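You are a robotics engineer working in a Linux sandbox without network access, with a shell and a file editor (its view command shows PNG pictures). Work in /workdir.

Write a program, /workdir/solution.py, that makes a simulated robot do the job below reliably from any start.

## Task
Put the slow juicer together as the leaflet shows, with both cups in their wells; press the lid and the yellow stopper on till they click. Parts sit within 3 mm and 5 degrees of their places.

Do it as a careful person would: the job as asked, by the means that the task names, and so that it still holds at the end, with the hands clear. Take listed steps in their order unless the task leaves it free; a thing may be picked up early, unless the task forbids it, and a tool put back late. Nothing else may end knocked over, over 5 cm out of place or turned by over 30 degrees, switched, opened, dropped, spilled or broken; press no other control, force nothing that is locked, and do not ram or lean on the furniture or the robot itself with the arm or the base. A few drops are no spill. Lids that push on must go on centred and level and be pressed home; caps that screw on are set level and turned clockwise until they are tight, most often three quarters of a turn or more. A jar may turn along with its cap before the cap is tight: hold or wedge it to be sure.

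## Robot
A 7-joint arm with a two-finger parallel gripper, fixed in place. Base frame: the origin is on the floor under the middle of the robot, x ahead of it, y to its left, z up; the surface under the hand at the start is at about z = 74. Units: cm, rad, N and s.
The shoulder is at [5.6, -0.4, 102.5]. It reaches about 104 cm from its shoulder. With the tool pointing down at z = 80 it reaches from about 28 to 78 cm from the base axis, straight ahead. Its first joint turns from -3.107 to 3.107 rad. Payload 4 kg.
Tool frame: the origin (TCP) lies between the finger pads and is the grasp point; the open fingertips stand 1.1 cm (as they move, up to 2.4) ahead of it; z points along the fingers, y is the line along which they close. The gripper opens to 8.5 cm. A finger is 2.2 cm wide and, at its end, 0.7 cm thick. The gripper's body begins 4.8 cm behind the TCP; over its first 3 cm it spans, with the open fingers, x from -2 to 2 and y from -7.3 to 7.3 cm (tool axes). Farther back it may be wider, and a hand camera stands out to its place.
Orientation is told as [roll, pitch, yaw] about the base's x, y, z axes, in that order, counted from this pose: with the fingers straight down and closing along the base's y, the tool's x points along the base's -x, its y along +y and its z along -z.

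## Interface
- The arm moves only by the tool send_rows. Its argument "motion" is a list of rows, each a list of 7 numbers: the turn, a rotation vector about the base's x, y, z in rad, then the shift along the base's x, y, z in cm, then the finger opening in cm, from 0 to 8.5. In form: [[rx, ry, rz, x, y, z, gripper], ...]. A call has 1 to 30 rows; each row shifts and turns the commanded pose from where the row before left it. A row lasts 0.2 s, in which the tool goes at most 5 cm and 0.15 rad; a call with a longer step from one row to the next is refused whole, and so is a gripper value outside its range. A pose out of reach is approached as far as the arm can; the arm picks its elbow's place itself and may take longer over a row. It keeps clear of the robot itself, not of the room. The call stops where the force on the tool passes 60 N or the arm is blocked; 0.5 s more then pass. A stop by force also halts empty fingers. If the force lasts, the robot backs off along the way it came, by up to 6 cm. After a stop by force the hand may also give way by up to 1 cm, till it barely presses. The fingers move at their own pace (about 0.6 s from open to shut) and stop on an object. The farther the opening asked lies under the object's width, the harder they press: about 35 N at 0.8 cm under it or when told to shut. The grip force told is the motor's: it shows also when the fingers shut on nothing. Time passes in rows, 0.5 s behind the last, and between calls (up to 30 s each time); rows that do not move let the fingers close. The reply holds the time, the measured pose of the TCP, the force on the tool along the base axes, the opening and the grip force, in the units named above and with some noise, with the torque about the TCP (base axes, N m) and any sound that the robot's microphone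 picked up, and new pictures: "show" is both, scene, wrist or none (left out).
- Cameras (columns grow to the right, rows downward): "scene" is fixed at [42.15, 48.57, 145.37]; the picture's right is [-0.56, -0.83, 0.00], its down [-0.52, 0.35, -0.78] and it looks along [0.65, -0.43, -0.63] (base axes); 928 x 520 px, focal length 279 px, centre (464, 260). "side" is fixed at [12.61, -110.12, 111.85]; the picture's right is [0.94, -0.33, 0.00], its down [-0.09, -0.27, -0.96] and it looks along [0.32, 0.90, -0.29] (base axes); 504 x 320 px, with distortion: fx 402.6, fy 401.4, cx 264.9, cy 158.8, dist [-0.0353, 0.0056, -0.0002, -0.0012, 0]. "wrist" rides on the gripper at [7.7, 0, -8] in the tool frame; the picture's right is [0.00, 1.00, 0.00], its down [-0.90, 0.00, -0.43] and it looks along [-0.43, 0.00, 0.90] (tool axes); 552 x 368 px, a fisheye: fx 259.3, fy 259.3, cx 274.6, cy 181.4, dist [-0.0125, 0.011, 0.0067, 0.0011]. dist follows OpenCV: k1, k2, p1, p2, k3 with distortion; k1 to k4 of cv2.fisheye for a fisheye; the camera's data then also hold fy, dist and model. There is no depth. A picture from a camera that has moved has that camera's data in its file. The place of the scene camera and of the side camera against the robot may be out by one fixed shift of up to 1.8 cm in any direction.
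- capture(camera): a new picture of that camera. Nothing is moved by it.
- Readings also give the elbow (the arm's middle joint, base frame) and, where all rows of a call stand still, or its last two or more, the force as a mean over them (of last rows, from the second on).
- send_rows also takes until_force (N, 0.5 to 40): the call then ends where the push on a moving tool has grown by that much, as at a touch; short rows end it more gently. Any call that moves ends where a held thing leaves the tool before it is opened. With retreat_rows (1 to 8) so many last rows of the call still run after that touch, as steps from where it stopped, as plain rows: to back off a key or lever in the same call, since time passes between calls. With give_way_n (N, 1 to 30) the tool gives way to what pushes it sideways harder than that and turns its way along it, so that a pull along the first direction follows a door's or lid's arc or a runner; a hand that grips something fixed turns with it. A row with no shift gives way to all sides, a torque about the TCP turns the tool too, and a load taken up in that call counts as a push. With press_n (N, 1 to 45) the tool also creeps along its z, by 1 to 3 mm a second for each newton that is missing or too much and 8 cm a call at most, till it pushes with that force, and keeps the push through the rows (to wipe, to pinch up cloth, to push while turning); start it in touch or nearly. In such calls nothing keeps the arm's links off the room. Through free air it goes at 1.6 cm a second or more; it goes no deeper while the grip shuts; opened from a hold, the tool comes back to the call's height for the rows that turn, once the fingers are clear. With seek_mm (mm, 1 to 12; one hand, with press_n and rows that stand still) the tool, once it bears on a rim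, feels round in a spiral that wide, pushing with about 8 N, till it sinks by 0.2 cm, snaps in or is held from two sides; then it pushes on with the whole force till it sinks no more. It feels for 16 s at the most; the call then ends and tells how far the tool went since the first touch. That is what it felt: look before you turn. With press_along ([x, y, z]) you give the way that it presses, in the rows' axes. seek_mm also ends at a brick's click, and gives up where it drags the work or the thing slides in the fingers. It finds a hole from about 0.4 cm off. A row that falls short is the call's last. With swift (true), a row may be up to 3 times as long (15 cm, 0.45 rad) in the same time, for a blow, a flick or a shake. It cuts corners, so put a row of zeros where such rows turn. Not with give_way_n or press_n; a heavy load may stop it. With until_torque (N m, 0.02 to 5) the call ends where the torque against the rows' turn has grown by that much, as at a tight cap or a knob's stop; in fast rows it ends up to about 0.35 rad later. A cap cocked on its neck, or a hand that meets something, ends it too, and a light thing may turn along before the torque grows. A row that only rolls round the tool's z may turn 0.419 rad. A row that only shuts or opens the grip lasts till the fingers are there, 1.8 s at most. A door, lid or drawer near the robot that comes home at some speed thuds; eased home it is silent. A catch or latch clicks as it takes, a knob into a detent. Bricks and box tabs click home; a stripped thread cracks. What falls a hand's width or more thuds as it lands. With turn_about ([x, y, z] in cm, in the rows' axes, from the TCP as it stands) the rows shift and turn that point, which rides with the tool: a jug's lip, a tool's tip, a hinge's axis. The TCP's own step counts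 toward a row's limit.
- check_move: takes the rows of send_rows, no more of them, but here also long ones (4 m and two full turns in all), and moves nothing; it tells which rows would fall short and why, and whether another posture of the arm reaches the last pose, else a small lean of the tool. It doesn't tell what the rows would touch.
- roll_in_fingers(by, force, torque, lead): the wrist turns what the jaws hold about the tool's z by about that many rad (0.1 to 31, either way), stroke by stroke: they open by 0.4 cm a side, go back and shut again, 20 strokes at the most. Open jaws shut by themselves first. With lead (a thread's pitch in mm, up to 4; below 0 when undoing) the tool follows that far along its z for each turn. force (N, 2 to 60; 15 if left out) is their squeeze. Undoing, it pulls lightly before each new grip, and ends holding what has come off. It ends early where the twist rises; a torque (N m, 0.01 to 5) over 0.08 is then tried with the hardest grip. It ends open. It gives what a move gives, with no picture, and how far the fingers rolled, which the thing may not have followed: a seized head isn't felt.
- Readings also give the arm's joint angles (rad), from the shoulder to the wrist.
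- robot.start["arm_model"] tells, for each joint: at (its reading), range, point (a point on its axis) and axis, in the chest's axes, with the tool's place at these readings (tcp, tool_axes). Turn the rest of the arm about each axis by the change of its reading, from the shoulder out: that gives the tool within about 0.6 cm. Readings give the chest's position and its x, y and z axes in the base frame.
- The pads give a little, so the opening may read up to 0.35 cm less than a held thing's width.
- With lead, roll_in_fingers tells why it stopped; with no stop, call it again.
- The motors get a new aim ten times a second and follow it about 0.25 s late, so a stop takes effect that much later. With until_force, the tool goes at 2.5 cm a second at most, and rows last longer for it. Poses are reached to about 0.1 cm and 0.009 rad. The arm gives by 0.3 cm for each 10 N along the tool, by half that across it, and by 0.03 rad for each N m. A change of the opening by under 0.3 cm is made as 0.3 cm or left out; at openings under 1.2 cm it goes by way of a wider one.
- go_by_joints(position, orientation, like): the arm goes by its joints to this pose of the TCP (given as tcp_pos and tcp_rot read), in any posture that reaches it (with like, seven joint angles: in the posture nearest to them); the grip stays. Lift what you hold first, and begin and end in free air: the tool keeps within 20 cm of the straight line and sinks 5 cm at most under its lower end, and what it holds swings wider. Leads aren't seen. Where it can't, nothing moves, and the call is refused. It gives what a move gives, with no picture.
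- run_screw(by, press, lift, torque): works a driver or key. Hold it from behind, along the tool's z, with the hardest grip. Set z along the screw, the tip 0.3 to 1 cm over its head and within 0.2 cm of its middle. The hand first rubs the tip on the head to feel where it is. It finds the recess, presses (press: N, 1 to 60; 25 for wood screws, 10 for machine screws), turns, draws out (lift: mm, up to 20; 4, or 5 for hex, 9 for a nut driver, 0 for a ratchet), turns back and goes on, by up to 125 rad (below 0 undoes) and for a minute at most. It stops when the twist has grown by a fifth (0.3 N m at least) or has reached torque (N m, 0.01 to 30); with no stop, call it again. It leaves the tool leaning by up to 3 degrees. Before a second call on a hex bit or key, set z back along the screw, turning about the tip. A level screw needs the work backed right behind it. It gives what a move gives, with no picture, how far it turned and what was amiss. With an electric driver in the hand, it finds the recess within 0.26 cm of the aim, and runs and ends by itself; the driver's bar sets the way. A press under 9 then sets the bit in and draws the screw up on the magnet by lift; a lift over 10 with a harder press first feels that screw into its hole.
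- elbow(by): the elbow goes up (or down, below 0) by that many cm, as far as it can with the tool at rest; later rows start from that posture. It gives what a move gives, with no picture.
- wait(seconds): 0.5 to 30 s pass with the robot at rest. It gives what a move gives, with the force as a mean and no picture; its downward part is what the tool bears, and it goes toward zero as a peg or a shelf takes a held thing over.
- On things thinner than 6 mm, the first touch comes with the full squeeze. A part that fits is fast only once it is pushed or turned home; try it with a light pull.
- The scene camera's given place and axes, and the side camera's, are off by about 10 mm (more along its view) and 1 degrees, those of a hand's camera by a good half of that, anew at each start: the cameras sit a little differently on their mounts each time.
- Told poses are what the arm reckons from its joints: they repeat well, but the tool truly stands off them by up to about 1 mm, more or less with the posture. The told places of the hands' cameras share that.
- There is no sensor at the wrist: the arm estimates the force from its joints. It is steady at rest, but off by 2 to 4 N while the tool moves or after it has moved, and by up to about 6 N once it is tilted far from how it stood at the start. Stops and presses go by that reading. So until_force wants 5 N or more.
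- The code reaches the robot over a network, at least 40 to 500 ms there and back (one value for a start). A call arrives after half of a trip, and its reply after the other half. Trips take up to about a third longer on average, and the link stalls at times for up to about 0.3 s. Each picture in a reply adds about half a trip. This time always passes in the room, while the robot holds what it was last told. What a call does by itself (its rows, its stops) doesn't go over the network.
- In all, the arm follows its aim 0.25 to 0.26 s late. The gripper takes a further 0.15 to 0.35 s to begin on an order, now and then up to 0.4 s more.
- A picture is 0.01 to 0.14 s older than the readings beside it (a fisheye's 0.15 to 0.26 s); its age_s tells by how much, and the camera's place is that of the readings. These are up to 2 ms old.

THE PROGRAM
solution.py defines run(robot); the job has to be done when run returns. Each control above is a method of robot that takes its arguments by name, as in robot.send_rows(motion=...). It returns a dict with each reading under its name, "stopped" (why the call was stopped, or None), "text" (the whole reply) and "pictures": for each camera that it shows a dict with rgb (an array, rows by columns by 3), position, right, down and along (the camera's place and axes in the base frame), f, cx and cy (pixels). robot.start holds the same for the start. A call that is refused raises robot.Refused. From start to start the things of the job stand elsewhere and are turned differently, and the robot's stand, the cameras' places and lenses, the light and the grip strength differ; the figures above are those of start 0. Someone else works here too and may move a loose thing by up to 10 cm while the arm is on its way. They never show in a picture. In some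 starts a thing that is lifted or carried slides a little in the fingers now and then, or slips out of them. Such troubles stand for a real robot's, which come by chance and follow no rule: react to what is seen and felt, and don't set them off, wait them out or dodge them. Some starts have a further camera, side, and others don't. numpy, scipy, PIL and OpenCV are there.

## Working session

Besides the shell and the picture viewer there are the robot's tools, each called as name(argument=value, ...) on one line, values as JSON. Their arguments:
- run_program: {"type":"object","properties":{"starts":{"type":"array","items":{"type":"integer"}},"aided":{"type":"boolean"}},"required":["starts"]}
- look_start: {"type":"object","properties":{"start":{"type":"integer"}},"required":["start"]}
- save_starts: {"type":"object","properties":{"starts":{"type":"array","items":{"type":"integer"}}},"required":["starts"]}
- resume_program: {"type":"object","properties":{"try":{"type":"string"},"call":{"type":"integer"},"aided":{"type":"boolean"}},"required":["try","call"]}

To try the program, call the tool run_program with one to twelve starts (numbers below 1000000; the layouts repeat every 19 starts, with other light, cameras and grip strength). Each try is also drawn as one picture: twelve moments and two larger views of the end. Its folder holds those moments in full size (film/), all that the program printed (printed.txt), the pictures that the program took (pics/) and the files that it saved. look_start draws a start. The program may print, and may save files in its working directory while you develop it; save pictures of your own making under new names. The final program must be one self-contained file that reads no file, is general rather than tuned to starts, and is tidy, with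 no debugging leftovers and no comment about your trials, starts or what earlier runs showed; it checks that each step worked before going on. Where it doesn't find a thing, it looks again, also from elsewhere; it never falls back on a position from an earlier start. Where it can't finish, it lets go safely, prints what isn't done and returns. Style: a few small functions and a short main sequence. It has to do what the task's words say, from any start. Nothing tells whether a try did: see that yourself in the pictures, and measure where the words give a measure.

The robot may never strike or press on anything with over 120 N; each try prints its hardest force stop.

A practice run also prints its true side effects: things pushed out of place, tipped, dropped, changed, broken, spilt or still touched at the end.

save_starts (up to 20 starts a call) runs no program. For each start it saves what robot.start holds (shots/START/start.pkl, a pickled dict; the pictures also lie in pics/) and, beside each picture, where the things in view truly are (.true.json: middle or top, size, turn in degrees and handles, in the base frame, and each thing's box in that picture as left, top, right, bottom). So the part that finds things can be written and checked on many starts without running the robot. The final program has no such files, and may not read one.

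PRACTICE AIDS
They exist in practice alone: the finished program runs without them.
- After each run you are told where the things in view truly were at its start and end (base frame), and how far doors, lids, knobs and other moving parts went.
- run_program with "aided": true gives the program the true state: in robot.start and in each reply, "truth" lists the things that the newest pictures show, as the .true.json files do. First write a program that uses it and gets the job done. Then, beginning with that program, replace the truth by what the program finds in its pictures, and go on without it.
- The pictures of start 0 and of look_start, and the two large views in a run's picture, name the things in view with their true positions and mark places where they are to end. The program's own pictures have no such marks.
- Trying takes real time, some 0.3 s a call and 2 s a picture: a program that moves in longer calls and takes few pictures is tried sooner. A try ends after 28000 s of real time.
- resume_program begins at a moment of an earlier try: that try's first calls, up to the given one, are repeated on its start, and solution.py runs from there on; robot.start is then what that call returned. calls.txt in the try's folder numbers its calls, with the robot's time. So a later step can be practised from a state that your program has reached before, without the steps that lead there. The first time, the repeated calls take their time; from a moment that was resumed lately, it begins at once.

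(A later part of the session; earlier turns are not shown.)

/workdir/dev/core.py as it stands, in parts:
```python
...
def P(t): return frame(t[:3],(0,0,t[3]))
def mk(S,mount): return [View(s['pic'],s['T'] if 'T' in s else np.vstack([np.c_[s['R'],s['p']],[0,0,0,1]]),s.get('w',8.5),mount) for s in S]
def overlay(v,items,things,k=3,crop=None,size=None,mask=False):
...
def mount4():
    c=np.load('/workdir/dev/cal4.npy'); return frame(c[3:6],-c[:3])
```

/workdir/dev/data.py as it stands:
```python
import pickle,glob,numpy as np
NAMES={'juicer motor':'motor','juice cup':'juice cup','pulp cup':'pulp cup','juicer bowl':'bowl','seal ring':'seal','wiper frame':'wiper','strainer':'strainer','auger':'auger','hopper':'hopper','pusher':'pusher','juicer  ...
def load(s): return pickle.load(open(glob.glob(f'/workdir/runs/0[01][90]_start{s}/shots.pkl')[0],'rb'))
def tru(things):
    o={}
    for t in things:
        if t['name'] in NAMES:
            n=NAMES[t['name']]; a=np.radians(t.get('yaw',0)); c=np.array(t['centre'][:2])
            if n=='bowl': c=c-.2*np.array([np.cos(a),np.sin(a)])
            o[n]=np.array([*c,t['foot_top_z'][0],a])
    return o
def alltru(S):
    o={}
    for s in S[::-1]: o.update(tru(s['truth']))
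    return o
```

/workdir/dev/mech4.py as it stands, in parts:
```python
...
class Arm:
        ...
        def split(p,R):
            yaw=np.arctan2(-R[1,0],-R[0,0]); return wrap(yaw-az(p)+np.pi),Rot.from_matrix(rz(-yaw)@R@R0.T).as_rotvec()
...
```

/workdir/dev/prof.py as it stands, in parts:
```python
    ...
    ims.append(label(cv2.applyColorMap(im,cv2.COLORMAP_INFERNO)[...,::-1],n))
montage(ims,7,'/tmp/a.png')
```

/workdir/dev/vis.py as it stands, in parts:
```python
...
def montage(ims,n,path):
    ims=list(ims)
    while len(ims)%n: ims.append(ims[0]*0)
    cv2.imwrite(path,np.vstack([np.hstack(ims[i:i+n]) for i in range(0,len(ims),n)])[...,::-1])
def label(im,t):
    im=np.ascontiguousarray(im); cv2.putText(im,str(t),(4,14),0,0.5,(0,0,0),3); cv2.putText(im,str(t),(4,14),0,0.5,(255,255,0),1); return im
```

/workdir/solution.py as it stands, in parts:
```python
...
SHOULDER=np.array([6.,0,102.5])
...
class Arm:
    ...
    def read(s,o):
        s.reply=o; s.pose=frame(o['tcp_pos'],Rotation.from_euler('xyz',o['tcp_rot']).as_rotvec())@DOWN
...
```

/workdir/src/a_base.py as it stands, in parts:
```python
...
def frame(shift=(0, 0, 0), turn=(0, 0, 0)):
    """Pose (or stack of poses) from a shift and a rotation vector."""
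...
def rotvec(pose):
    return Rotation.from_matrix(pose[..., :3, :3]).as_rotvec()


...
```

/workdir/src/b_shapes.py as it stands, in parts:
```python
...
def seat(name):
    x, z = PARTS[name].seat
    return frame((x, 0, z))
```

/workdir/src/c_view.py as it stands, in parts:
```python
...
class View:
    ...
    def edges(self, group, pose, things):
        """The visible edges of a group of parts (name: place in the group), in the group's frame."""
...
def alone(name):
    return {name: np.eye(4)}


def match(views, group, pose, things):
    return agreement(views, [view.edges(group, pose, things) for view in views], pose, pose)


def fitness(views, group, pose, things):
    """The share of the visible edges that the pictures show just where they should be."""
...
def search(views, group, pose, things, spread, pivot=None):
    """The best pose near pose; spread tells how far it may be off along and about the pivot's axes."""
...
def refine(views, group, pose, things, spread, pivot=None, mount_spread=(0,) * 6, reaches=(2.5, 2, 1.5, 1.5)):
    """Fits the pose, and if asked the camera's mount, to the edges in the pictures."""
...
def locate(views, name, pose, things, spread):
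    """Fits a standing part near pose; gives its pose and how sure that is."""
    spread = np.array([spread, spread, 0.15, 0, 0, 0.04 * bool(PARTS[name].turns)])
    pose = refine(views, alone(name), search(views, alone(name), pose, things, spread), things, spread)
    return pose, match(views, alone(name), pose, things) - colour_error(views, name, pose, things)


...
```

View /workdir/runs/007_start4/film.png

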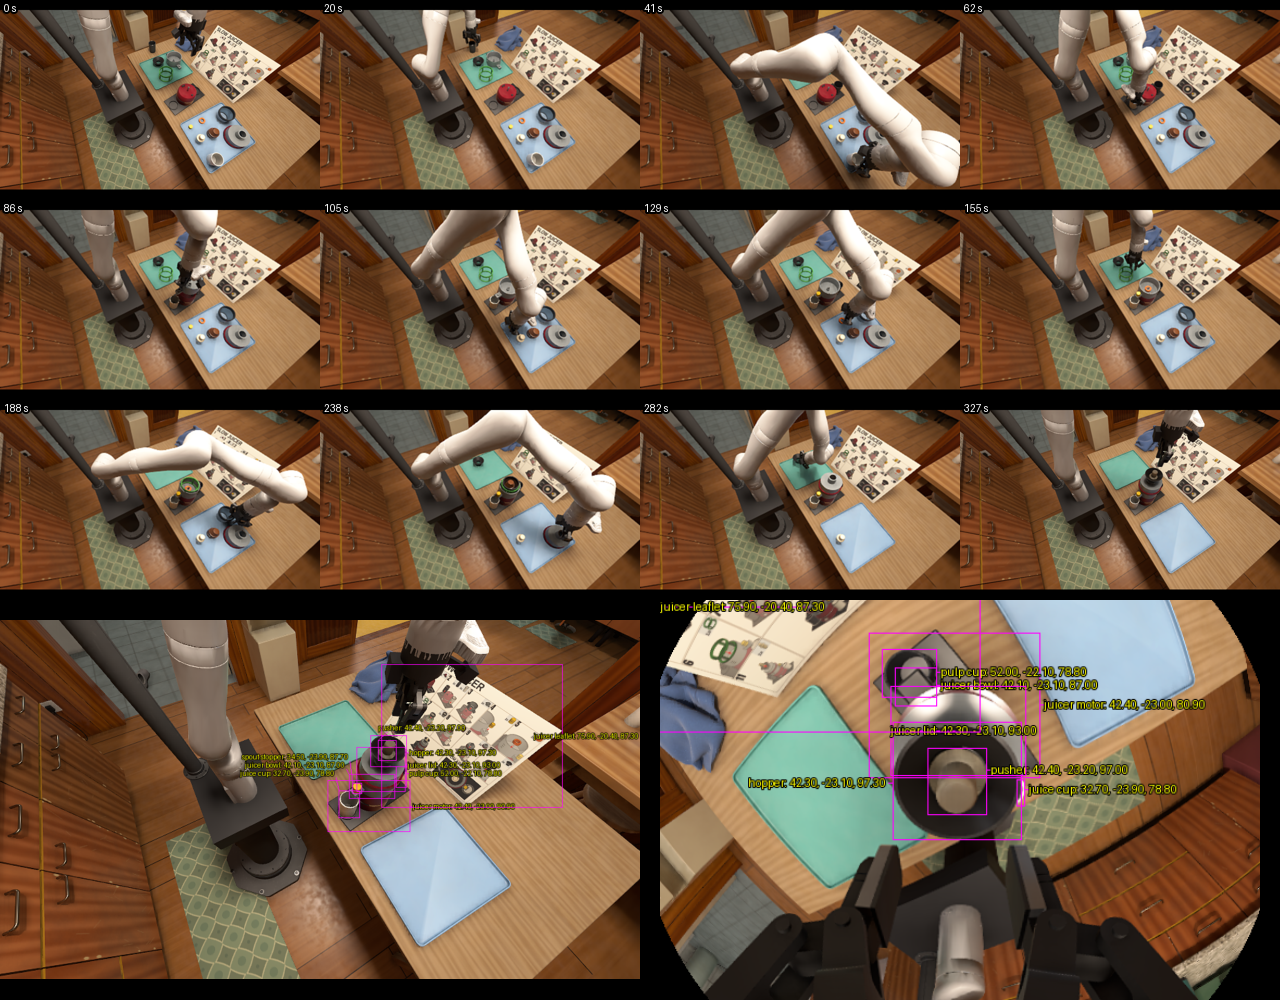

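```bash
cd /workdir && cat > /tmp/t3.py <<'E'
exec(open('/workdir/dev/core.py').read())
np.set_printoptions(precision=2,suppress=True,linewidth=200)
st=pickle.load(open('/workdir/shots/0/start.pkl','rb')); 
for j in st['arm_model']['joints'] if 'joints' in st['arm_model'] else st['arm_model']: print(j)
print(st.keys())
S=pickle.load(open('/workdir/runs/007_start4/shots.pkl','rb'))
def wa(tool):
    reach=tool[:3,3]-31*tool[:3,2]-SHOULDER; L=norm(reach); u=reach/L
    along=(L**2+31.4**2-42.1**2)/(2*L); up=np.array([0,0,1])-u[2]*u; up/=norm(up)
    f=(along*u-np.sqrt(max(31.4**2-along**2,0))*up)/31.4; l=f@tool[:3,:3]
    return L,np.arccos(l[2]),np.arctan2(-l[1],l[0])
for s in S[::3]:
    T=np.vstack([np.c_[s['R'],s['p']],[0,0,0,1]]); print('%-15s'%s['tag'],np.array(wa(T)),np.array(s['q']))
E
python /tmp/t3.py; grep -h . runs/009_start2[0-3]/printed.txt | cut -c1-200
```

```text
at
range
point
axis
slides
tcp
tool_axes
dict_keys(['stopped', 'text', 't', 'tcp_pos', 'tcp_rot', 'contact_force', 'wrist_torque', 'gripper_width', 'gripper_force', 'joint angles', 'elbow', 'chest position', 'chest axes', 'pictures', 'arm_model'])
pulp pre        [51.18  0.9  -0.  ] [ 0.47  0.63 -0.26  1.62  0.19  0.92 -0.16]
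pulp hover      [52.68  0.89 -0.54] [-0.47  0.69 -0.03  1.56  0.03  0.89  0.52]
juice pre       [67.94  1.34  0.  ] [-1.06  1.01  0.26  0.8  -0.22  1.35  0.1 ]
juice hover     [37.7   0.6   2.31] [-0.28  0.48  0.61  2.12 -0.45  0.66 -1.84]
bowl pre        [49.88  0.85  0.06] [ 0.04  0.61 -0.04  1.67  0.03  0.85 -0.08]
bowl hover      [45.16  1.    0.82] [-0.35  0.3   0.4   1.86 -0.14  1.01 -0.67]
stopper pre     [50.67  0.81 -0.5 ] [-0.84  0.69  0.22  1.65 -0.19  0.83  0.67]
stopper hover   [42.09  0.87 -0.79] [-0.64  0.31  0.08  1.96 -0.04  0.87  0.83]
seal pre        [55.91  0.91  0.  ] [-0.7   0.8   0.26  1.44 -0.24  0.93  0.18]
seal hover      [47.37  0.94  0.01] [-0.43  0.43  0.19  1.77 -0.1   0.95  0.09]
wiper pre       [40.9   0.74 -0.72] [-0.2   0.41 -0.09  1.99  0.05  0.74  0.67]
wiper hover     [50.99  1.16 -0.11] [-0.5   0.35  0.24  1.64 -0.09  1.16  0.2 ]
strainer pre    [71.28  1.52 -0.65] [-0.77  1.12  0.16  0.5  -0.14  1.52  0.7 ]
strainer hover  [52.15  1.22 -0.1 ] [-0.48  0.33  0.25  1.59 -0.09  1.23  0.19]
auger pre       [63.91  1.22 -0.  ] [-0.81  0.88  0.32  1.06 -0.27  1.24  0.16]
auger hover     [52.49  1.25  0.  ] [-0.41  0.32  0.22  1.58 -0.07  1.25  0.07]
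lid pre         [64.79  0.91  0.01] [-0.77  0.95  0.3   1.   -0.31  0.93  0.16]
lid hover       [44.25  0.86 -0.02] [-0.38  0.11  0.22  1.89 -0.05  0.86  0.06]
hopper pre      [39.89  0.97 -1.16] [-0.43  0.74 -0.01  2.03 -0.87  0.96  1.16]
hopper hover    [55.19  1.59 -0.7 ] [-0.93  0.56  0.3   1.47 -0.74  1.68  0.8 ]
pusher pre      [58.65  1.09 -0.7 ] [-0.84  0.76  0.4   1.32 -0.3   1.12  0.92]
pusher hover    [57.03  1.48 -0.  ] [-0.26  0.3   0.44  1.4  -0.12  1.48  0.13]
[18.55, 37.6, 111.56] [0.002, 0.0, 0.0] [1.213, 0.197, -0.04, 1.414, 0.007, 1.531, 1.888]
t: 6.0
tcp_pos: [44.72, 6.82, 112.26]
tcp_rot: [0.003, 0.517, -2.966]
contact_force: [0.2, -0.6, 0.6]
wrist_torque: [-0.09, -0.03, 0.0]
gripper_width: 8.5
gripper_force: 0.1
joint angles: [-0.016, -0.166, -0.152, 1.888, -0.051, 0.902, 0.058]
elbow: [-1.11, -0.38, 144.01]
chest position: [0.02, -0.0, 102.47]
chest axes: [[1.0, 0.0, 0.0], [0.0, 1.0, 0.0], [0.0, 0.0, 1.0]]
10 8.7 [-0.08 -0.06 -0.02] [-0.48 -0.19  0.32  1.91  0.12  0.9  -0.12] None 43.7
6 10.7 [0.03 0.02 0.02] [-0.24 -0.18  0.09  1.9   0.04  0.9  -0.04] None 43.8
6 12.8 [-0.02  0.05 -0.  ] [ 0.   -0.17 -0.14  1.89 -0.04  0.9   0.04] None 43.8
6 14.8 [-0.03  0.02 -0.02] [ 0.19 -0.18 -0.4   1.89 -0.14  0.9   0.15] None 43.7
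6 16.7 [ 0.   -0.    0.03] [ 0.43 -0.21 -0.61  1.88 -0.25  0.92  0.26] None 43.7
7 19.0 [-0.01  0.02  0.01] [ 0.21  0.03 -0.5   2.13  0.02  0.48 -0.02] None 36.5
14 22.6 [ 0.03  0.03 -0.01] [ 0.3   0.69 -0.72  1.23  0.44  1.37  1.42] None 59.9
7 24.8 [-0.01  0.    0.01] [-0.13  0.58 -0.7   1.83  0.03  0.64  1.02] None 45.0
13 28.2 [ 0.01 -0.02  0.05] [ 0.6   0.69 -0.06  1.08 -0.07  1.48 -0.73] None 63.2
14 32.6 [0.02 0.02 0.01] [ 1.28  0.89  0.35  0.96  0.22  1.57 -2.05] None 65.5
[33.39, 31.58, 109.93] [0.0, 0.0, 0.0] [0.883, 0.251, 0.042, 1.395, -0.01, 1.496, 2.299]
t: 7.3
tcp_pos: [44.67, 6.79, 112.24]
tcp_rot: [0.0, 0.516, -2.962]
contact_force: [0.6, 1.5, -0.2]
wrist_torque: [-0.15, 0.03, -0.42]
gripper_width: 8.53
gripper_force: 0.1
joint angles: [-0.03, -0.168, -0.155, 1.888, -0.063, 0.902, 0.075]
elbow: [-1.1, -0.31, 143.89]
chest position: [-0.0, 0.01, 102.48]
chest axes: [[1.0, 0.0, 0.0], [0.0, 1.0, 0.0], [0.0, 0.0, 1.0]]
10 10.8 [ 0.01  0.02 -0.03] [-0.49 -0.19  0.31  1.91  0.11  0.9  -0.1 ] None 43.6
6 13.2 [0.04 0.09 0.01] [-0.25 -0.17  0.08  1.9   0.03  0.9  -0.02] None 43.8
6 15.7 [0.06 0.07 0.01] [-0.01 -0.17 -0.14  1.89 -0.06  0.9   0.06] None 43.8
6 18.8 [ 0.05  0.   -0.02] [ 0.23 -0.17 -0.37  1.88 -0.14  0.91  0.15] None 43.8
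6 21.2 [-0.03 -0.06 -0.02] [ 0.42 -0.2  -0.62  1.88 -0.24  0.92  0.25] None 43.7
9 25.3 [-0.08  0.04  0.05] [ 0.11  0.14 -0.36  2.01  0.12  0.5  -0.11] None 40.1
14 29.4 [-0.05 -0.01 -0.05] [ 0.12  0.79 -0.69  1.02  0.47  1.46  1.45] None 64.0
7 32.0 [ 0.01 -0.01 -0.03] [-0.3   0.65 -0.68  1.68  0.09  0.7   0.95] None 49.2
13 35.8 [-0.03  0.01  0.05] [ 0.35  0.82 -0.05  0.82 -0.07  1.61 -0.74] None 67.6
14 40.4 [ 0.04  0.01 -0.06] [ 0.96  1.03  0.38  0.67  0.18  1.71 -1.97] None 69.7
[22.99, 39.79, 103.16] [0.001, 0.0, 0.002] [1.143, 0.314, -0.028, 1.525, 0.01, 1.302, 1.97]
t: 6.3
tcp_pos: [44.71, 6.8, 112.25]
tcp_rot: [-0.002, 0.52, -2.969]
contact_force: [-1.1, 1.6, -4.2]
wrist_torque: [-0.32, -0.15, -0.24]
gripper_width: 8.53
gripper_force: 0.1
joint angles: [-0.026, -0.169, -0.155, 1.892, -0.061, 0.897, 0.066]
elbow: [-1.19, -0.4, 143.91]
chest position: [0.0, 0.02, 102.48]
chest axes: [[1.0, 0.0, 0.0], [0.0, 1.0, 0.0], [0.0, 0.0, 1.0]]
10 9.7 [ 0.01  0.03 -0.05] [-0.48 -0.19  0.31  1.91  0.11  0.9  -0.11] None 43.6
6 12.6 [-0.01 -0.05 -0.02] [-0.25 -0.17  0.08  1.9   0.04  0.9  -0.03] None 43.8
6 14.8 [-0.04  0.02 -0.03] [-0.01 -0.17 -0.14  1.9  -0.06  0.9   0.06] None 43.6
6 17.8 [ 0.06  0.02 -0.03] [ 0.23 -0.18 -0.36  1.89 -0.14  0.9   0.15] None 43.6
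6 19.9 [-0.08 -0.   -0.01] [ 0.47 -0.2  -0.59  1.88 -0.22  0.92  0.24] None 43.8
9 23.4 [0.02 0.11 0.09] [ 0.1  -0.08 -0.26  2.23 -0.08  0.5   0.09] None 33.6
14 27.2 [ 0.06  0.14 -0.01] [ 0.21  0.5  -0.25  1.42  0.13  1.24  1.63] None 56.1
7 29.6 [ 0.01  0.02 -0.  ] [-0.18  0.41 -0.25  1.97 -0.44  0.65  1.48] None 41.4
13 33.1 [0.06 0.05 0.05] [ 0.62  0.61  0.55  1.28 -0.38  1.46 -0.47] None 59.5
14 37.0 [-0.02  0.03 -0.05] [ 1.29  0.92  0.97  1.18 -0.19  1.49 -1.78] None 62.0
[48.25, -24.98, 103.27] [0.0, 0.0, 0.0] [-0.168, 0.483, 0.609, 1.335, -0.272, 1.407, -2.375]
t: 7.8
tcp_pos: [44.73, 6.84, 112.22]
tcp_rot: [0.0, 0.52, -2.969]
contact_force: [0.1, 0.3, -0.4]
wrist_torque: [-0.13, -0.2, -0.17]
gripper_width: 8.53
gripper_force: 0.1
joint angles: [-0.033, -0.168, -0.162, 1.892, -0.059, 0.897, 0.063]
elbow: [-1.09, -0.29, 143.9]
chest position: [0.01, 0.01, 102.49]
chest axes: [[1.0, 0.0, 0.0], [0.0, 1.0, 0.0], [0.0, 0.0, 1.0]]
10 10.7 [-0.01  0.01  0.01] [-0.49 -0.19  0.31  1.9   0.11  0.9  -0.1 ] None 43.7
6 12.9 [-0.02  0.05 -0.06] [-0.25 -0.18  0.08  1.9   0.02  0.89 -0.02] None 43.6
6 15.0 [-0.03 -0.    0.03] [-0.01 -0.17 -0.16  1.89 -0.04  0.9   0.04] None 43.7
6 17.1 [-0.05  0.05  0.01] [ 0.22 -0.18 -0.38  1.89 -0.13  0.9   0.14] None 43.7
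6 19.4 [-0.07  0.02  0.06] [ 0.42 -0.2  -0.62  1.88 -0.25  0.92  0.26] None 43.8
19 24.0 [ 0.   -0.04  0.04] [-0.42 -0.26  0.12  2.36  0.07  0.54 -0.07] None 29.8
14 27.9 [ 0.07 -0.04 -0.05] [-0.26  0.37  0.48  1.64 -0.18  1.18  1.91] None 51.1
7 30.3 [ 0.02  0.03 -0.02] [-0.58  0.31  0.54  2.16 -0.82  0.79  1.94] None 36.4
13 33.9 [-0.06 -0.02  0.  ] [ 0.05  0.69  1.25  1.53 -0.67  1.56 -0.12] None 54.3
14 37.6 [-0.02 -0.01 -0.  ] [ 0.61  1.19  1.66  1.42 -0.66  1.6  -1.36] None 56.9
```

```bash
cd /workdir && python - <<'E'
import pickle,numpy as np
st=pickle.load(open('/workdir/shots/0/start.pkl','rb')); print(np.round(st['arm_model']['range'],2).tolist())
E
grep -h . runs/009_start2[4-8]/printed.txt | tail -12 | cut -c1-200; cat runs/010_start3[0-2]/printed.txt | cut -c1-200; cat > /tmp/t4.py <<'E'
exec(open('/workdir/dev/core.py').read())
np.set_printoptions(precision=1,suppress=True,linewidth=200)
R={}
for s in range(19,38):
    tr=alltru(load(s)[:5])
    for n,t in tr.items():
        gap=min(norm(t[:2]-u[:2])-PARTS[n].shape.radius-PARTS[k].shape.radius for k,u in tr.items() if k!=n)
        R.setdefault(n,[]).append((norm(t[:2]-SHOULDER[:2]),gap))
for n,r in R.items(): r=np.array(r); print('%-10s'%n,np.sort(r[:,0])[[0,1,9,-2,-1]],np.sort(r[:,1])[[0,1,9]])
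E
python /tmp/t4.py
```

```text
[[-3.05, 3.05], [-2.2, 2.2], [-3.05, 3.05], [0.03, 2.53], [-3.05, 3.05], [-2.04, 2.04], [-3.05, 3.05]]
chest position: [0.01, -0.0, 102.46]
chest axes: [[1.0, 0.0, 0.0], [0.0, 1.0, 0.0], [0.0, 0.0, 1.0]]
10 11.0 [-0.06  0.02  0.04] [-0.52 -0.19  0.29  1.9   0.1   0.9  -0.09] None 43.8
6 13.3 [ 0.04  0.06 -0.03] [-0.28 -0.17  0.06  1.9   0.02  0.9  -0.02] None 43.7
6 15.6 [-0.01  0.03  0.02] [-0.04 -0.17 -0.17  1.89 -0.06  0.9   0.06] None 43.9
6 18.0 [-0.03 -0.01  0.01] [ 0.2  -0.18 -0.39  1.89 -0.15  0.9   0.16] None 43.7
6 20.4 [-0.1   0.05  0.03] [ 0.44 -0.2  -0.6   1.88 -0.24  0.92  0.26] None 43.7
16 25.4 [ 0.1   0.12 -0.02] [-0.33  0.01  0.14  2.15 -0.01  0.49  0.02] None 36.4
14 30.1 [-0.01  0.05 -0.03] [-0.61  0.59 -0.19  1.26  0.11  1.3   1.66] None 59.7
7 32.7 [-0.06  0.03 -0.05] [-0.96  0.48 -0.2   1.85 -0.43  0.69  1.44] None 44.8
13 36.3 [-0.05  0.11  0.05] [-0.26  0.71  0.58  1.11 -0.44  1.55 -0.48] None 63.1
14 40.1 [-0.03  0.   -0.03] [ 0.34  1.01  0.98  0.98 -0.24  1.58 -1.76] None 65.4
27.5 28.4 [21.41, -4.09, 141.4] [21.3, -4.01, 141.49] [-0.2  0.4  0.3  1.6 -0.1  1.2  1.8] [-0.   -0.   -0.04] None
38.0 41.6 [34.79, 24.9, 120.5] [32.4, 3.21, 135.09] [ 0.1  0.7  0.   1.3  0.4  1.5 -2.3] [ 0.02  0.04 -0.  ] None
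23.9 25.8 [36.5, 11.19, 129.21] [33.09, 13.91, 131.49] [ 0.5  0.8 -0.4  0.9  0.3  1.5  1.6] [-0.01  0.01 -0.04] None
36.8 37.9 [18.71, 34.71, 122.61] [19.49, 34.2, 122.92] [ 1.2  1.1  0.5  0.6  0.1  1.7 -1.9] [0.04 0.07 0.05] None
27.2 28.2 [21.41, -5.69, 141.19] [21.49, -5.67, 141.2] [-0.3  0.4  0.4  1.6 -0.2  1.2  1.9] [-0.04  0.02  0.  ] None
37.5 40.9 [38.69, 20.5, 119.19] [33.01, 1.0, 134.8] [ 0.1  0.7  0.2  1.3  0.4  1.4 -2.3] [-0.03 -0.02  0.01] None
motor      [38.7 42.8 49.9 58.8 60.6] [ 6.1  6.8 11.1]
juice cup  [52.4 53.8 67.8 72.5 73.5] [6.4 6.5 6.5]
pulp cup   [35.2 36.7 48.3 63.  65.5] [2.  2.  6.3]
bowl       [45.5 48.6 59.2 64.8 68.5] [2.  2.  2.1]
seal       [45.1 47.9 57.6 63.2 65.3] [3.  3.2 4.5]
wiper      [30.4 31.9 40.6 48.5 50.1] [4.5 4.6 4.7]
strainer   [53.6 59.6 66.9 77.6 77.7] [1.9 2.5 3.2]
auger      [50.9 52.1 63.5 68.9 70.3] [3.8 3.8 3.9]
hopper     [30.6 38.7 50.1 56.5 59.8] [2.  2.  2.1]
pusher     [44.3 44.6 58.3 62.5 63.1] [3.8 3.8 3.9]
lid        [64.  65.4 76.3 82.1 83.6] [1.9 2.5 3.3]
stopper    [38.5 40.2 51.6 56.6 58.1] [4.7 4.7 4.8]
```

```bash
cd /workdir && cat > /tmp/t5.py <<'E'
exec(open('/workdir/dev/core.py').read())
import time
np.set_printoptions(precision=2,suppress=True,linewidth=200)
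S=pickle.load(open('/workdir/runs/007_start4/shots.pkl','rb')); mount=mount4()
motor=frame((42.375,-23.017,74),(0,0,np.radians(-174.54)))
built={'motor':np.eye(4)}; ims=[]
for k,name in enumerate(list(PARTS)[1:]):
    pre,shut,lift,hov,down,off=S[6*k:6*k+6]
    Vp,Vs,Vl,Vh,Vd,Vo=mk([pre,shut,lift,hov,down,off],mount)
    tr={n:P(t) for n,t in tru(pre['truth']).items() if n not in built}
    p,w=locate([Vp],name,tr[name],tr,.3)
    print(name,'pre',(p-tr[name])[:3,3],'%.2f'%fitness([Vp],alone(name),p,tr))
    held=inv(Vs.tool)@tr[name]
    asm={n:motor@pl for n,pl in built.items()}
    for tag,v,s in (('lift',Vl,lift),('hover',Vh,hov)):
        g=alone(name); q=v.tool@held; piv=v.tool@frame((0,0,1.5)); sp=np.array([.3,.1,.3,.03,.1,.03]); t0=time.time()
        r=refine([v],g,search([v],g,q,{},sp,piv),{},sp,piv)
        d=inv(piv)@r@inv(q)@piv
        t=tru(s['truth']).get(name)
        print('   ',tag,d[:3,3],rotvec(d).round(3),'fit %.2f'%fitness([v],g,r,{}),'vs truth',None if t is None else r[:3,3]-t[:3],len(v.edges(g,r,{})),'%.1fs'%(time.time()-t0))
    sp=np.array([.3,.3,.1,0,0,.01]); m=refine([Vh],built,search([Vh],built,motor,{name:r},sp),{name:r},sp); d=inv(motor)@m
    print('    asm',d[:3,3],rotvec(d).round(3),'fit %.2f'%fitness([Vh],built,m,{name:r}),len(Vh.edges(built,m,{name:r})))
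    allt={**{n:m@pl for n,pl in built.items()},name:r}
    ims.append(label(cv2.resize(overlay(Vh,allt,allt,k=2),(640,427),interpolation=cv2.INTER_AREA),name))
    built[name]=seat(name)
montage(ims,3,'/tmp/a.png')
E
python /tmp/t5.py
```

```text
pulp cup pre [0.01 0.04 0.03] 0.52
    lift [ 0.08 -0.02 -0.08] [-0. -0. -0.] fit 0.51 vs truth [0.05 0.07 0.11] 67 0.0s
    hover [ 0.1   0.01 -0.07] [-0.    0.01 -0.  ] fit 0.44 vs truth [0.1  0.09 0.07] 65 0.0s
    asm [-0.04  0.02  0.04] [0. 0. 0.] fit 0.67 99
juice cup pre [ 0.05 -0.04  0.09] 0.42
    lift [ 0.04  0.03 -0.12] [-0.01  0.   -0.01] fit 0.49 vs truth [ 0.01 -0.08  0.1 ] 64 0.0s
    hover [ 0.13  0.06 -0.14] [-0.01  0.01 -0.01] fit 0.60 vs truth [-0.12  0.02  0.14] 62 0.0s
    asm [0.   0.02 0.05] [ 0.  0. -0.] fit 0.70 95
bowl pre [-0.    0.06 -0.03] 0.38
    lift [-0.17 -0.18  0.04] [-0.   -0.    0.02] fit 0.41 vs truth [-0.08  0.04 -0.05] 176 0.0s
    hover [-0.23 -0.19  0.18] [-0.   -0.    0.02] fit 0.45 vs truth [ 0.11  0.09 -0.04] 176 0.0s
    asm [-0.    0.04  0.04] [ 0.  0. -0.] fit 0.57 245
stopper pre [ 0.05 -0.04 -0.02] 0.49
    lift [0.03 0.   0.03] [-0.01  0.07  0.01] fit 0.36 vs truth [ 0.08 -0.06  0.02] 14 0.0s
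    hover [-0.08 -0.04  0.03] [-0.01  0.05 -0.  ] fit 0.44 vs truth [-0.02  0.03 -0.09] 18 0.0s
    asm [ 0.06 -0.03 -0.04] [0. 0. 0.] fit 0.43 146
seal pre [ 0.06 -0.03  0.06] 0.58
    lift [-0.31 -0.    0.49] [-0.01 -0.03  0.03] fit 0.20 vs truth [-0.26  0.33 -0.54] 49 0.0s
    hover [-0.16 -0.12  0.26] [-0.   -0.03 -0.01] fit 0.20 vs truth [-0.15  0.32 -0.23] 44 0.0s
    asm [ 0.01 -0.05  0.03] [ 0.  0. -0.] fit 0.44 294
wiper pre [-0.    0.05  0.  ] 0.51
    lift [-0.01  0.04  0.  ] [ 0.   -0.   -0.01] fit 0.52 vs truth [0.02 0.07 0.06] 218 0.0s
    hover [-0.04  0.03 -0.02] [-0.01 -0.   -0.01] fit 0.49 vs truth [0.06 0.   0.12] 216 0.1s
    asm [0.01 0.   0.06] [ 0.  0. -0.] fit 0.44 414
strainer pre [ 0.09  0.02 -0.05] 0.65
    lift [ 0.17  0.1  -0.25] [-0.    0.   -0.01] fit 0.63 vs truth [-0.04  0.1  -0.01] 104 0.0s
    hover [ 0.66 -0.03  0.4 ] [-0.01  0.2   0.  ] fit 0.13 vs truth [-0.06  0.02  1.08] 125 0.0s
    asm [-0.02  0.01  0.05] [ 0.  0. -0.] fit 0.33 431
auger pre [ 0.1  -0.12  0.16] 0.35
    lift [-0.01  0.05  0.05] [ 0.05 -0.    0.01] fit 0.36 vs truth [ 0.31  0.22 -0.05] 39 0.0s
    hover [0.01 0.09 0.05] [ 0.02  0.02 -0.01] fit 0.24 vs truth [ 0.2   0.   -0.06] 38 0.0s
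    asm [-0.03  0.12  0.07] [0.   0.   0.01] fit 0.36 588
lid pre [ 0.06  0.02 -0.04] 0.53
    lift [ 0.17 -0.   -0.13] [ 0.  0. -0.] fit 0.55 vs truth [ 0.08  0.08 -0.01] 106 0.0s
    hover [ 0.07 -0.   -0.02] [-0.  0.  0.] fit 0.53 vs truth [0.02 0.05 0.07] 105 0.0s
    asm [-0.14  0.14 -0.07] [0. 0. 0.] fit 0.29 169
hopper pre [0.02 0.02 0.  ] 0.47
    lift [ 0.03 -0.03  0.03] [-0.   -0.01  0.  ] fit 0.52 vs truth [-0.09  0.12 -0.  ] 93 0.0s
    hover [ 0.05 -0.04  0.04] [-0.01 -0.03 -0.01] fit 0.39 vs truth [-0.01  0.12  0.14] 95 0.0s
    asm [-0.01  0.1   0.06] [ 0.  0. -0.] fit 0.42 528
pusher pre [ 0.04 -0.02 -0.06] 0.43
    lift [ 0.04 -0.05 -0.05] [-0.01 -0.   -0.01] fit 0.45 vs truth [ 0.03 -0.03  0.05] 60 0.0s
    hover [ 0.06 -0.08 -0.01] [-0.01  0.   -0.01] fit 0.42 vs truth [0.02 0.01 0.09] 61 0.0s
    asm [0.02 0.05 0.09] [0. 0. 0.] fit 0.53 376
```

View /tmp/a.png

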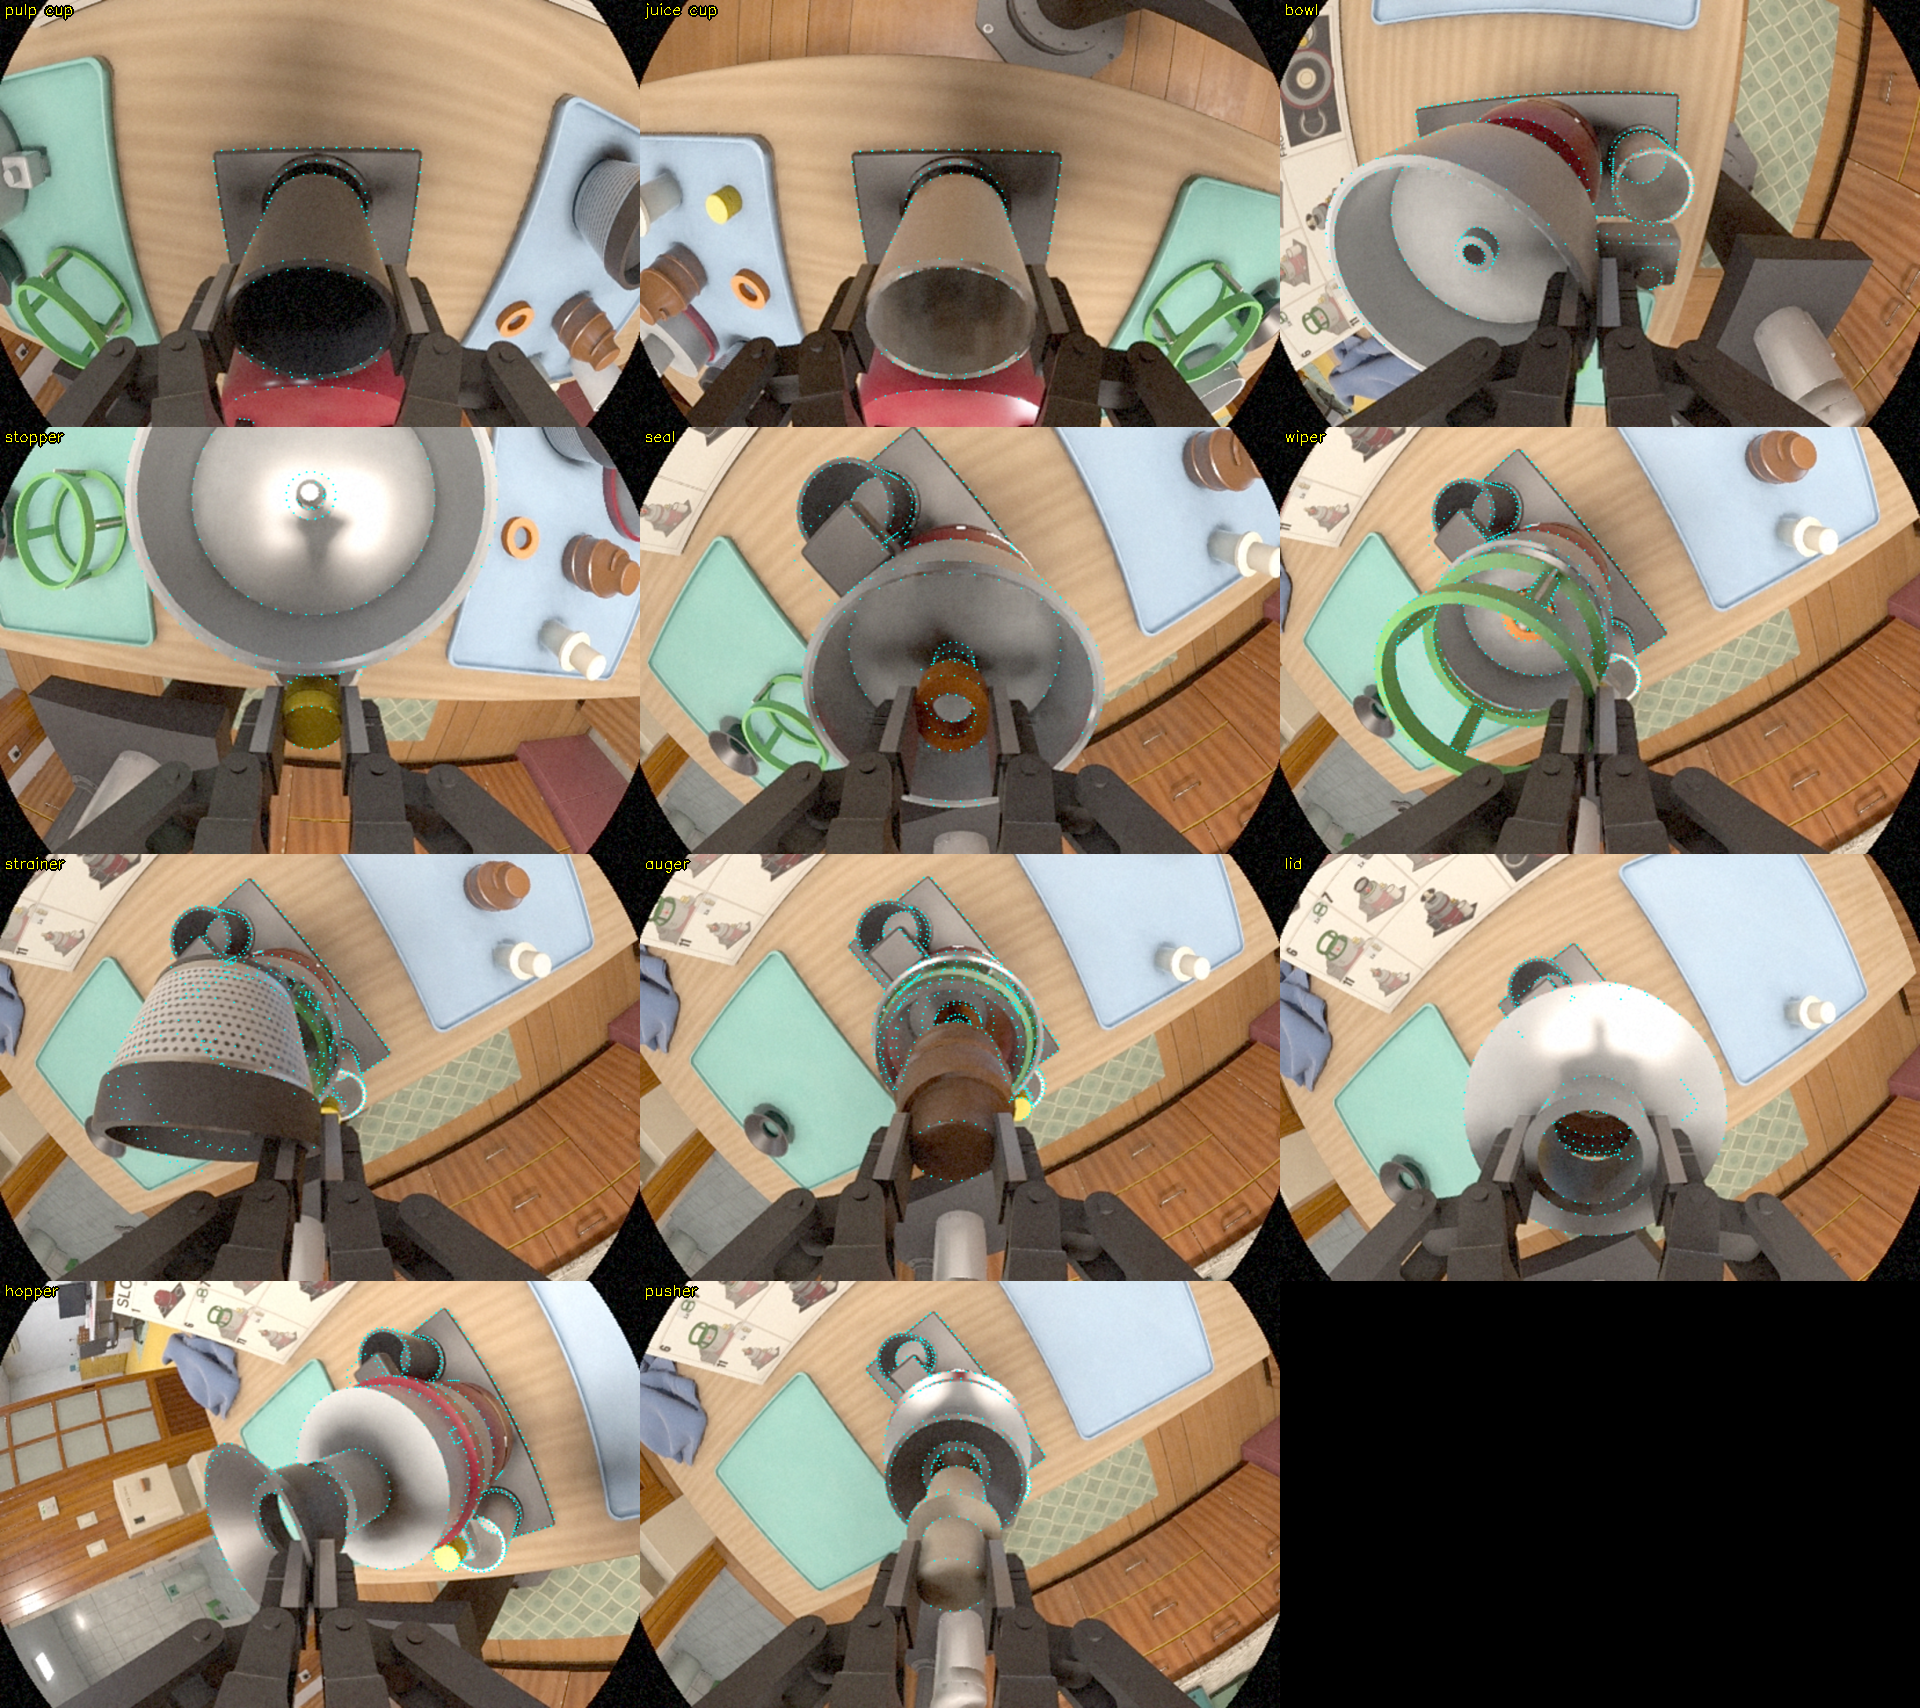

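```bash
cd /workdir && cat > /tmp/t6.py <<'E'
exec(open('/workdir/dev/core.py').read())
import time
np.set_printoptions(precision=2,suppress=True,linewidth=200)
S=pickle.load(open('/workdir/runs/007_start4/shots.pkl','rb')); mount=mount4()
for s in S:
    n=s['tag'].split()[0]; 
    if s['tag'].split()[1] in('lift','hover','down'):
        for t in s['truth']:
            if NAMES.get(t['name'],'').startswith(n): print(s['tag'],t['centre'],t['tilt'],t['yaw'],t['foot_top_z'],s['w'],(np.array(t['centre'])-s['p'])@s['R'])
name='strainer'; k=6
pre,shut,lift,hov,down,off=S[6*k:6*k+6]; Vp,Vs,Vl,Vh,Vd,Vo=mk([pre,shut,lift,hov,down,off],mount)
held=inv(Vs.tool)@P(tru(pre['truth'])[name]); v=Vh;g=alone(name); q=v.tool@held; piv=v.tool@frame((0,0,1.5)); sp=np.array([.5,.2,.5,.06,.25,.1])
for i in range(8):
    r=refine([v],g,search([v],g,q,{},sp,piv),{},sp,piv); d=inv(piv)@r@inv(q)@piv
    print(d[:3,3],rotvec(d).round(3),'fit %.2f %.2f'%(fitness([v],g,r,{}),match([v],g,r,{})))
E
python /tmp/t6.py
```

```text
pulp lift [45.3, 29.1, 81.0] 0 -119.0 [77.0, 85.0] 5.6 [0.06 0.03 3.45]
pulp hover [52.1, -22.1, 80.6] 0 -149.0 [76.6, 84.6] 5.6 [0.08 0.07 3.42]
pulp down [52.0, -22.1, 78.8] 0 -149.0 [74.8, 82.8] 5.6 [0.01 0.   3.42]
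juice lift [33.0, -60.5, 81.4] 0 -92.0 [77.4, 85.4] 5.6 [0.01 0.03 3.44]
juice hover [32.6, -23.9, 80.4] 0 160.0 [76.4, 84.4] 5.6 [0.07 0.03 3.46]
juice down [32.7, -23.9, 78.8] 0 160.0 [74.8, 82.8] 5.6 [0.07 0.02 3.44]
bowl lift [53.8, 8.6, 80.3] 0 -91.0 [77.3, 83.4] 0.51 [ 0.05 -5.46  2.96]
bowl hover [42.0, -23.1, 91.9] 0 -176.0 [88.9, 95.0] 0.51 [ 0.02 -5.39  3.11]
bowl down [42.1, -23.0, 87.0] 0 -175.0 [84.0, 90.1] 0.51 [-0.02 -5.37  3.  ]
stopper lift [33.8, -41.0, 78.5] 1 -92.0 [77.4, 79.5] 1.88 [ 0.04 -0.    1.8 ]
stopper hover [34.5, -23.8, 89.6] 1 -60.0 [88.6, 90.6] 2.24 [0.01 0.01 1.8 ]
stopper down [34.5, -23.8, 88.4] 1 -60.0 [87.4, 89.4] 2.24 [ 0.03 -0.    1.87]
seal lift [42.3, -41.3, 77.9] 0 -93.0 [77.4, 78.5] 2.79 [ 0.05 -0.    2.01]
seal hover [42.4, -23.1, 89.3] 0 -77.0 [88.7, 89.8] 2.79 [0.07 0.03 1.99]
seal down [42.4, -23.1, 86.7] 0 -77.0 [86.1, 87.2] 3.69 [0.07 0.03 1.89]
wiper lift [40.8, -0.8, 80.2] 0 -89.0 [77.3, 83.2] 0.36 [-0.03 -4.76  4.5 ]
wiper hover [42.3, -23.1, 94.1] 1 -156.0 [91.1, 97.1] 0.36 [-0.04 -4.75  4.47]
wiper down [42.3, -23.1, 88.2] 1 -156.0 [85.3, 91.2] 0.36 [ 0.01 -4.81  4.48]
strainer lift [55.0, -45.8, 80.9] 0 81.0 [77.4, 84.4] 0.65 [ 0.09 -4.07  4.71]
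strainer hover [44.2, -24.1, 96.8] 41 53.0 [90.8, 102.9] 0.72 [ 2.06 -4.27  3.86]
strainer down [44.1, -24.0, 94.4] 41 55.0 [88.3, 100.5] 0.72 [ 2.01 -4.37  3.7 ]
auger lift [41.9, -50.3, 81.1] 0 -92.0 [77.4, 84.8] 3.19 [-0.04  0.05  4.64]
auger hover [42.3, -23.0, 97.0] 0 -70.0 [93.3, 100.7] 3.19 [-0.04 -0.01  4.64]
auger down [42.4, -23.0, 89.5] 0 -70.0 [85.7, 93.2] 3.19 [ 0.03 -0.03  4.65]
lid lift [52.6, -58.3, 81.3] 0 -92.0 [77.4, 85.2] 4.31 [-0.23  0.11  3.41]
lid hover [42.4, -23.1, 98.3] 0 -73.0 [94.4, 102.3] 4.31 [-0.38  0.07  3.6 ]
lid down [42.4, -23.2, 93.2] 0 -73.0 [89.2, 97.1] 4.31 [-0.34  0.08  3.52]
hopper lift [42.3, 13.2, 79.1] 1 -90.0 [77.3, 81.0] 0.4 [-0.02 -1.66  4.87]
hopper hover [42.2, -23.1, 100.1] 1 -122.0 [98.1, 102.0] 0.4 [-0.1  -1.68  4.87]
hopper down [42.3, -23.1, 97.3] 0 -123.0 [95.5, 99.2] 0.4 [-0.03 -1.64  4.9 ]
pusher lift [33.5, -49.0, 81.6] 0 -92.0 [77.5, 85.7] 2.56 [0.06 0.05 4.41]
pusher hover [42.4, -23.2, 104.3] 1 -104.0 [100.1, 108.4] 2.56 [0.11 0.06 4.4 ]
pusher down [42.4, -23.2, 97.0] 1 -104.0 [92.9, 101.2] 2.56 [0.14 0.05 4.48]
[ 0.28 -0.01  0.41] [0.02 0.41 0.04] fit 0.18 0.31
[0.45 0.04 0.5 ] [0.03 0.38 0.02] fit 0.18 0.31
[ 0.19  0.04 -0.09] [-0.02  0.32  0.05] fit 0.08 0.24
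[ 0.63 -0.09 -0.01] [-0.01  0.23  0.05] fit 0.15 0.26
[-0.04 -0.12 -0.1 ] [-0.03  0.36  0.04] fit 0.11 0.25
[ 0.41 -0.03  0.12] [-0.01  0.34 -0.  ] fit 0.14 0.28
[ 0.39 -0.06  0.35] [0.01 0.39 0.04] fit 0.16 0.27
[0.17 0.09 0.34] [0.07 0.41 0.12] fit 0.12 0.30
```

```bash
cd /workdir && awk '$2>186 && $2<204' runs/007_start4/calls.txt; grep -n -A4 "strainer at" runs/007_start4/printed.txt | cut -c1-260; ls runs/007_start4/pics | head -5
```

```text
142 188.1 s send_rows
143 188.9 s send_rows
144 190.4 s send_rows
145 190.5 s capture
146 191.5 s send_rows
147 191.6 s capture
148 193.8 s send_rows
149 197.4 s send_rows
150 199.0 s send_rows
151 199.8 s send_rows
152 200.0 s capture
153 203.1 s send_rows
154 203.2 s capture
45:strainer at    188.9 [54.32, -49.86, 82.85] [-0.002, 0.0, 2.992] F [-1.5, 1.8, -1.1] [-0.28, -0.24, -0.03] w 1.99 0.1 [-0.76  1.16  0.16  0.6  -0.14  1.4   0.7 ] []
46-shut           190.4 [54.33, -49.86, 82.85] [-0.002, 0.0, 2.992] F [-1.1, 1.3, -1.3] [-0.24, -0.24, -0.04] w 0.65 36.5 [-0.76  1.16  0.16  0.6  -0.14  1.4   0.7 ] ['mean force: [-1.38, 1.7, -1.28]']
47-lift           191.5 [54.32, -49.81, 85.61] [0.0, -0.004, 2.992] F [-2.0, 1.5, -4.3] [-0.36, -0.16, 0.06] w 0.65 35.7 [-0.76  1.14  0.16  0.55 -0.14  1.47  0.7 ] []
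48-hover          199.8 [40.16, -26.61, 100.64] [-0.003, 0.002, 2.576] F [-0.6, 0.0, -2.1] [-0.32, -0.06, -0.01] w 0.72 35.8 [-0.48  0.33  0.25  1.6  -0.09  1.23  0.19] []
49-down           203.1 [40.04, -26.63, 98.07] [-0.005, 0.005, 2.578] F [-2.0, 0.9, -3.7] [-0.14, -0.37, 0.01] w 0.72 35.7 [-0.49  0.35  0.25  1.65 -0.1   1.14  0.2 ] ["stopped in row 12: the force on the tool changed by as much as was asked; the commanded pos
000_scene.json
000_scene.png
000_side.json
000_side.png
000_wrist.json
```

```bash
cd /workdir && grep -h "stopped in row" runs/007_start4/printed.txt | head -1 | cut -c150-700; grep -h "" runs/008_start4/printed.txt | cut -c1-240 | head -40
```

```text
84  0.52] ["stopped in row 9: the force on the tool changed by as much as was asked; the commanded pose now lies on the row's line, as far along as the tool got"]
start          118.1 [34.46, -23.79, 90.28] [-0.002, 0.004, -3.051] F [-1.6, 0.3, 0.0] [-0.09, -0.28, 0.01] w 2.24 35.7 [-0.64  0.33  0.08  1.97 -0.04  0.84  0.84] ["stopped in row 6: the force on the tool changed by as much as was asked; t
    [('r motor', [42.4, -23.0, 80.9], 0), ('er bowl', [42.1, -23.0, 87.0], 0), ('stopper', [34.5, -23.8, 88.4], 1)]
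p0             119.8 [34.47, -23.83, 89.96] [-0.002, 0.004, -3.051] F [-0.7, -0.5, -0.9] [0.0, -0.13, 0.02] w 2.24 35.7 [-0.64  0.34  0.08  1.98 -0.04  0.83  0.84] []
    [('r motor', [42.4, -23.0, 80.9], 0), ('er bowl', [42.1, -23.0, 87.0], 0), ('stopper', [34.5, -23.8, 88.1], 1)]
p1             121.4 [34.48, -23.83, 89.61] [-0.002, 0.004, -3.051] F [0.8, -0.7, -1.2] [0.06, 0.13, 0.04] w 2.24 36.3 [-0.64  0.34  0.08  1.98 -0.04  0.82  0.84] []
    [('r motor', [42.4, -23.0, 80.9], 0), ('er bowl', [42.2, -23.0, 87.0], 0), ('stopper', [34.5, -23.8, 87.8], 1)]
p2             123.1 [34.45, -23.84, 89.55] [-0.002, 0.005, -3.051] F [-1.0, 0.2, 3.6] [0.06, 0.03, 0.08] w 2.24 35.8 [-0.64  0.34  0.08  1.98 -0.04  0.81  0.84] []
    [('r motor', [42.4, -23.0, 80.9], 0), ('er bowl', [42.2, -23.0, 87.0], 0), ('stopper', [34.5, -23.8, 87.7], 1)]
p3             124.8 [34.42, -23.84, 89.5] [-0.002, 0.005, -3.051] F [-1.8, 0.9, 7.7] [0.04, 0.09, 0.09] w 2.24 36.0 [-0.64  0.34  0.08  1.99 -0.04  0.81  0.84] []
    [('r motor', [42.4, -23.0, 80.9], 0), ('er bowl', [42.1, -23.0, 87.1], 1), ('stopper', [34.5, -23.8, 87.7], 1)]
p4             126.5 [34.33, -23.88, 89.37] [-0.005, -0.002, -3.044] F [-5.9, 2.1, 13.0] [-0.18, -0.08, 0.07] w 2.24 35.7 [-0.64  0.35  0.08  1.98 -0.04  0.82  0.84] []
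    [('r motor', [42.4, -23.0, 80.9], 0), ('er bowl', [42.0, -23.1, 87.3], 3), ('stopper', [34.4, -23.9, 87.6], 1)]
p5             128.1 [34.32, -23.9, 89.31] [-0.005, 0.0, -3.042] F [-6.7, 2.7, 17.4] [-0.12, -0.08, 0.08] w 2.24 35.4 [-0.65  0.35  0.08  1.98 -0.04  0.81  0.85] []
    [('r motor', [42.4, -23.0, 80.9], 0), ('er bowl', [42.0, -23.1, 87.4], 4), ('stopper', [34.4, -23.9, 87.5], 0)]
p6             129.8 [34.27, -23.88, 89.19] [-0.005, 0.0, -3.042] F [-9.4, 3.8, 23.3] [-0.03, -0.08, 0.09] w 2.28 35.8 [-0.65  0.35  0.08  1.99 -0.04  0.81  0.85] ['heard: snap']
    [('r motor', [42.4, -23.0, 80.9], 0), ('er bowl', [42.0, -23.1, 87.4], 5), ('stopper', [34.3, -23.9, 87.4], 3)]
off            134.0 [34.46, -23.8, 92.7] [-0.005, -0.002, -3.042] F [-0.6, -0.8, -0.5] [0.15, -0.09, -0.03] w 3.51 0.0 [-0.64  0.29  0.08  1.93 -0.03  0.92  0.83] []
    [('r motor', [42.4, -23.0, 80.9], 0), ('er bowl', [42.1, -23.1, 87.0], 0), ('stopper', [34.4, -23.8, 87.6], 0)]
```

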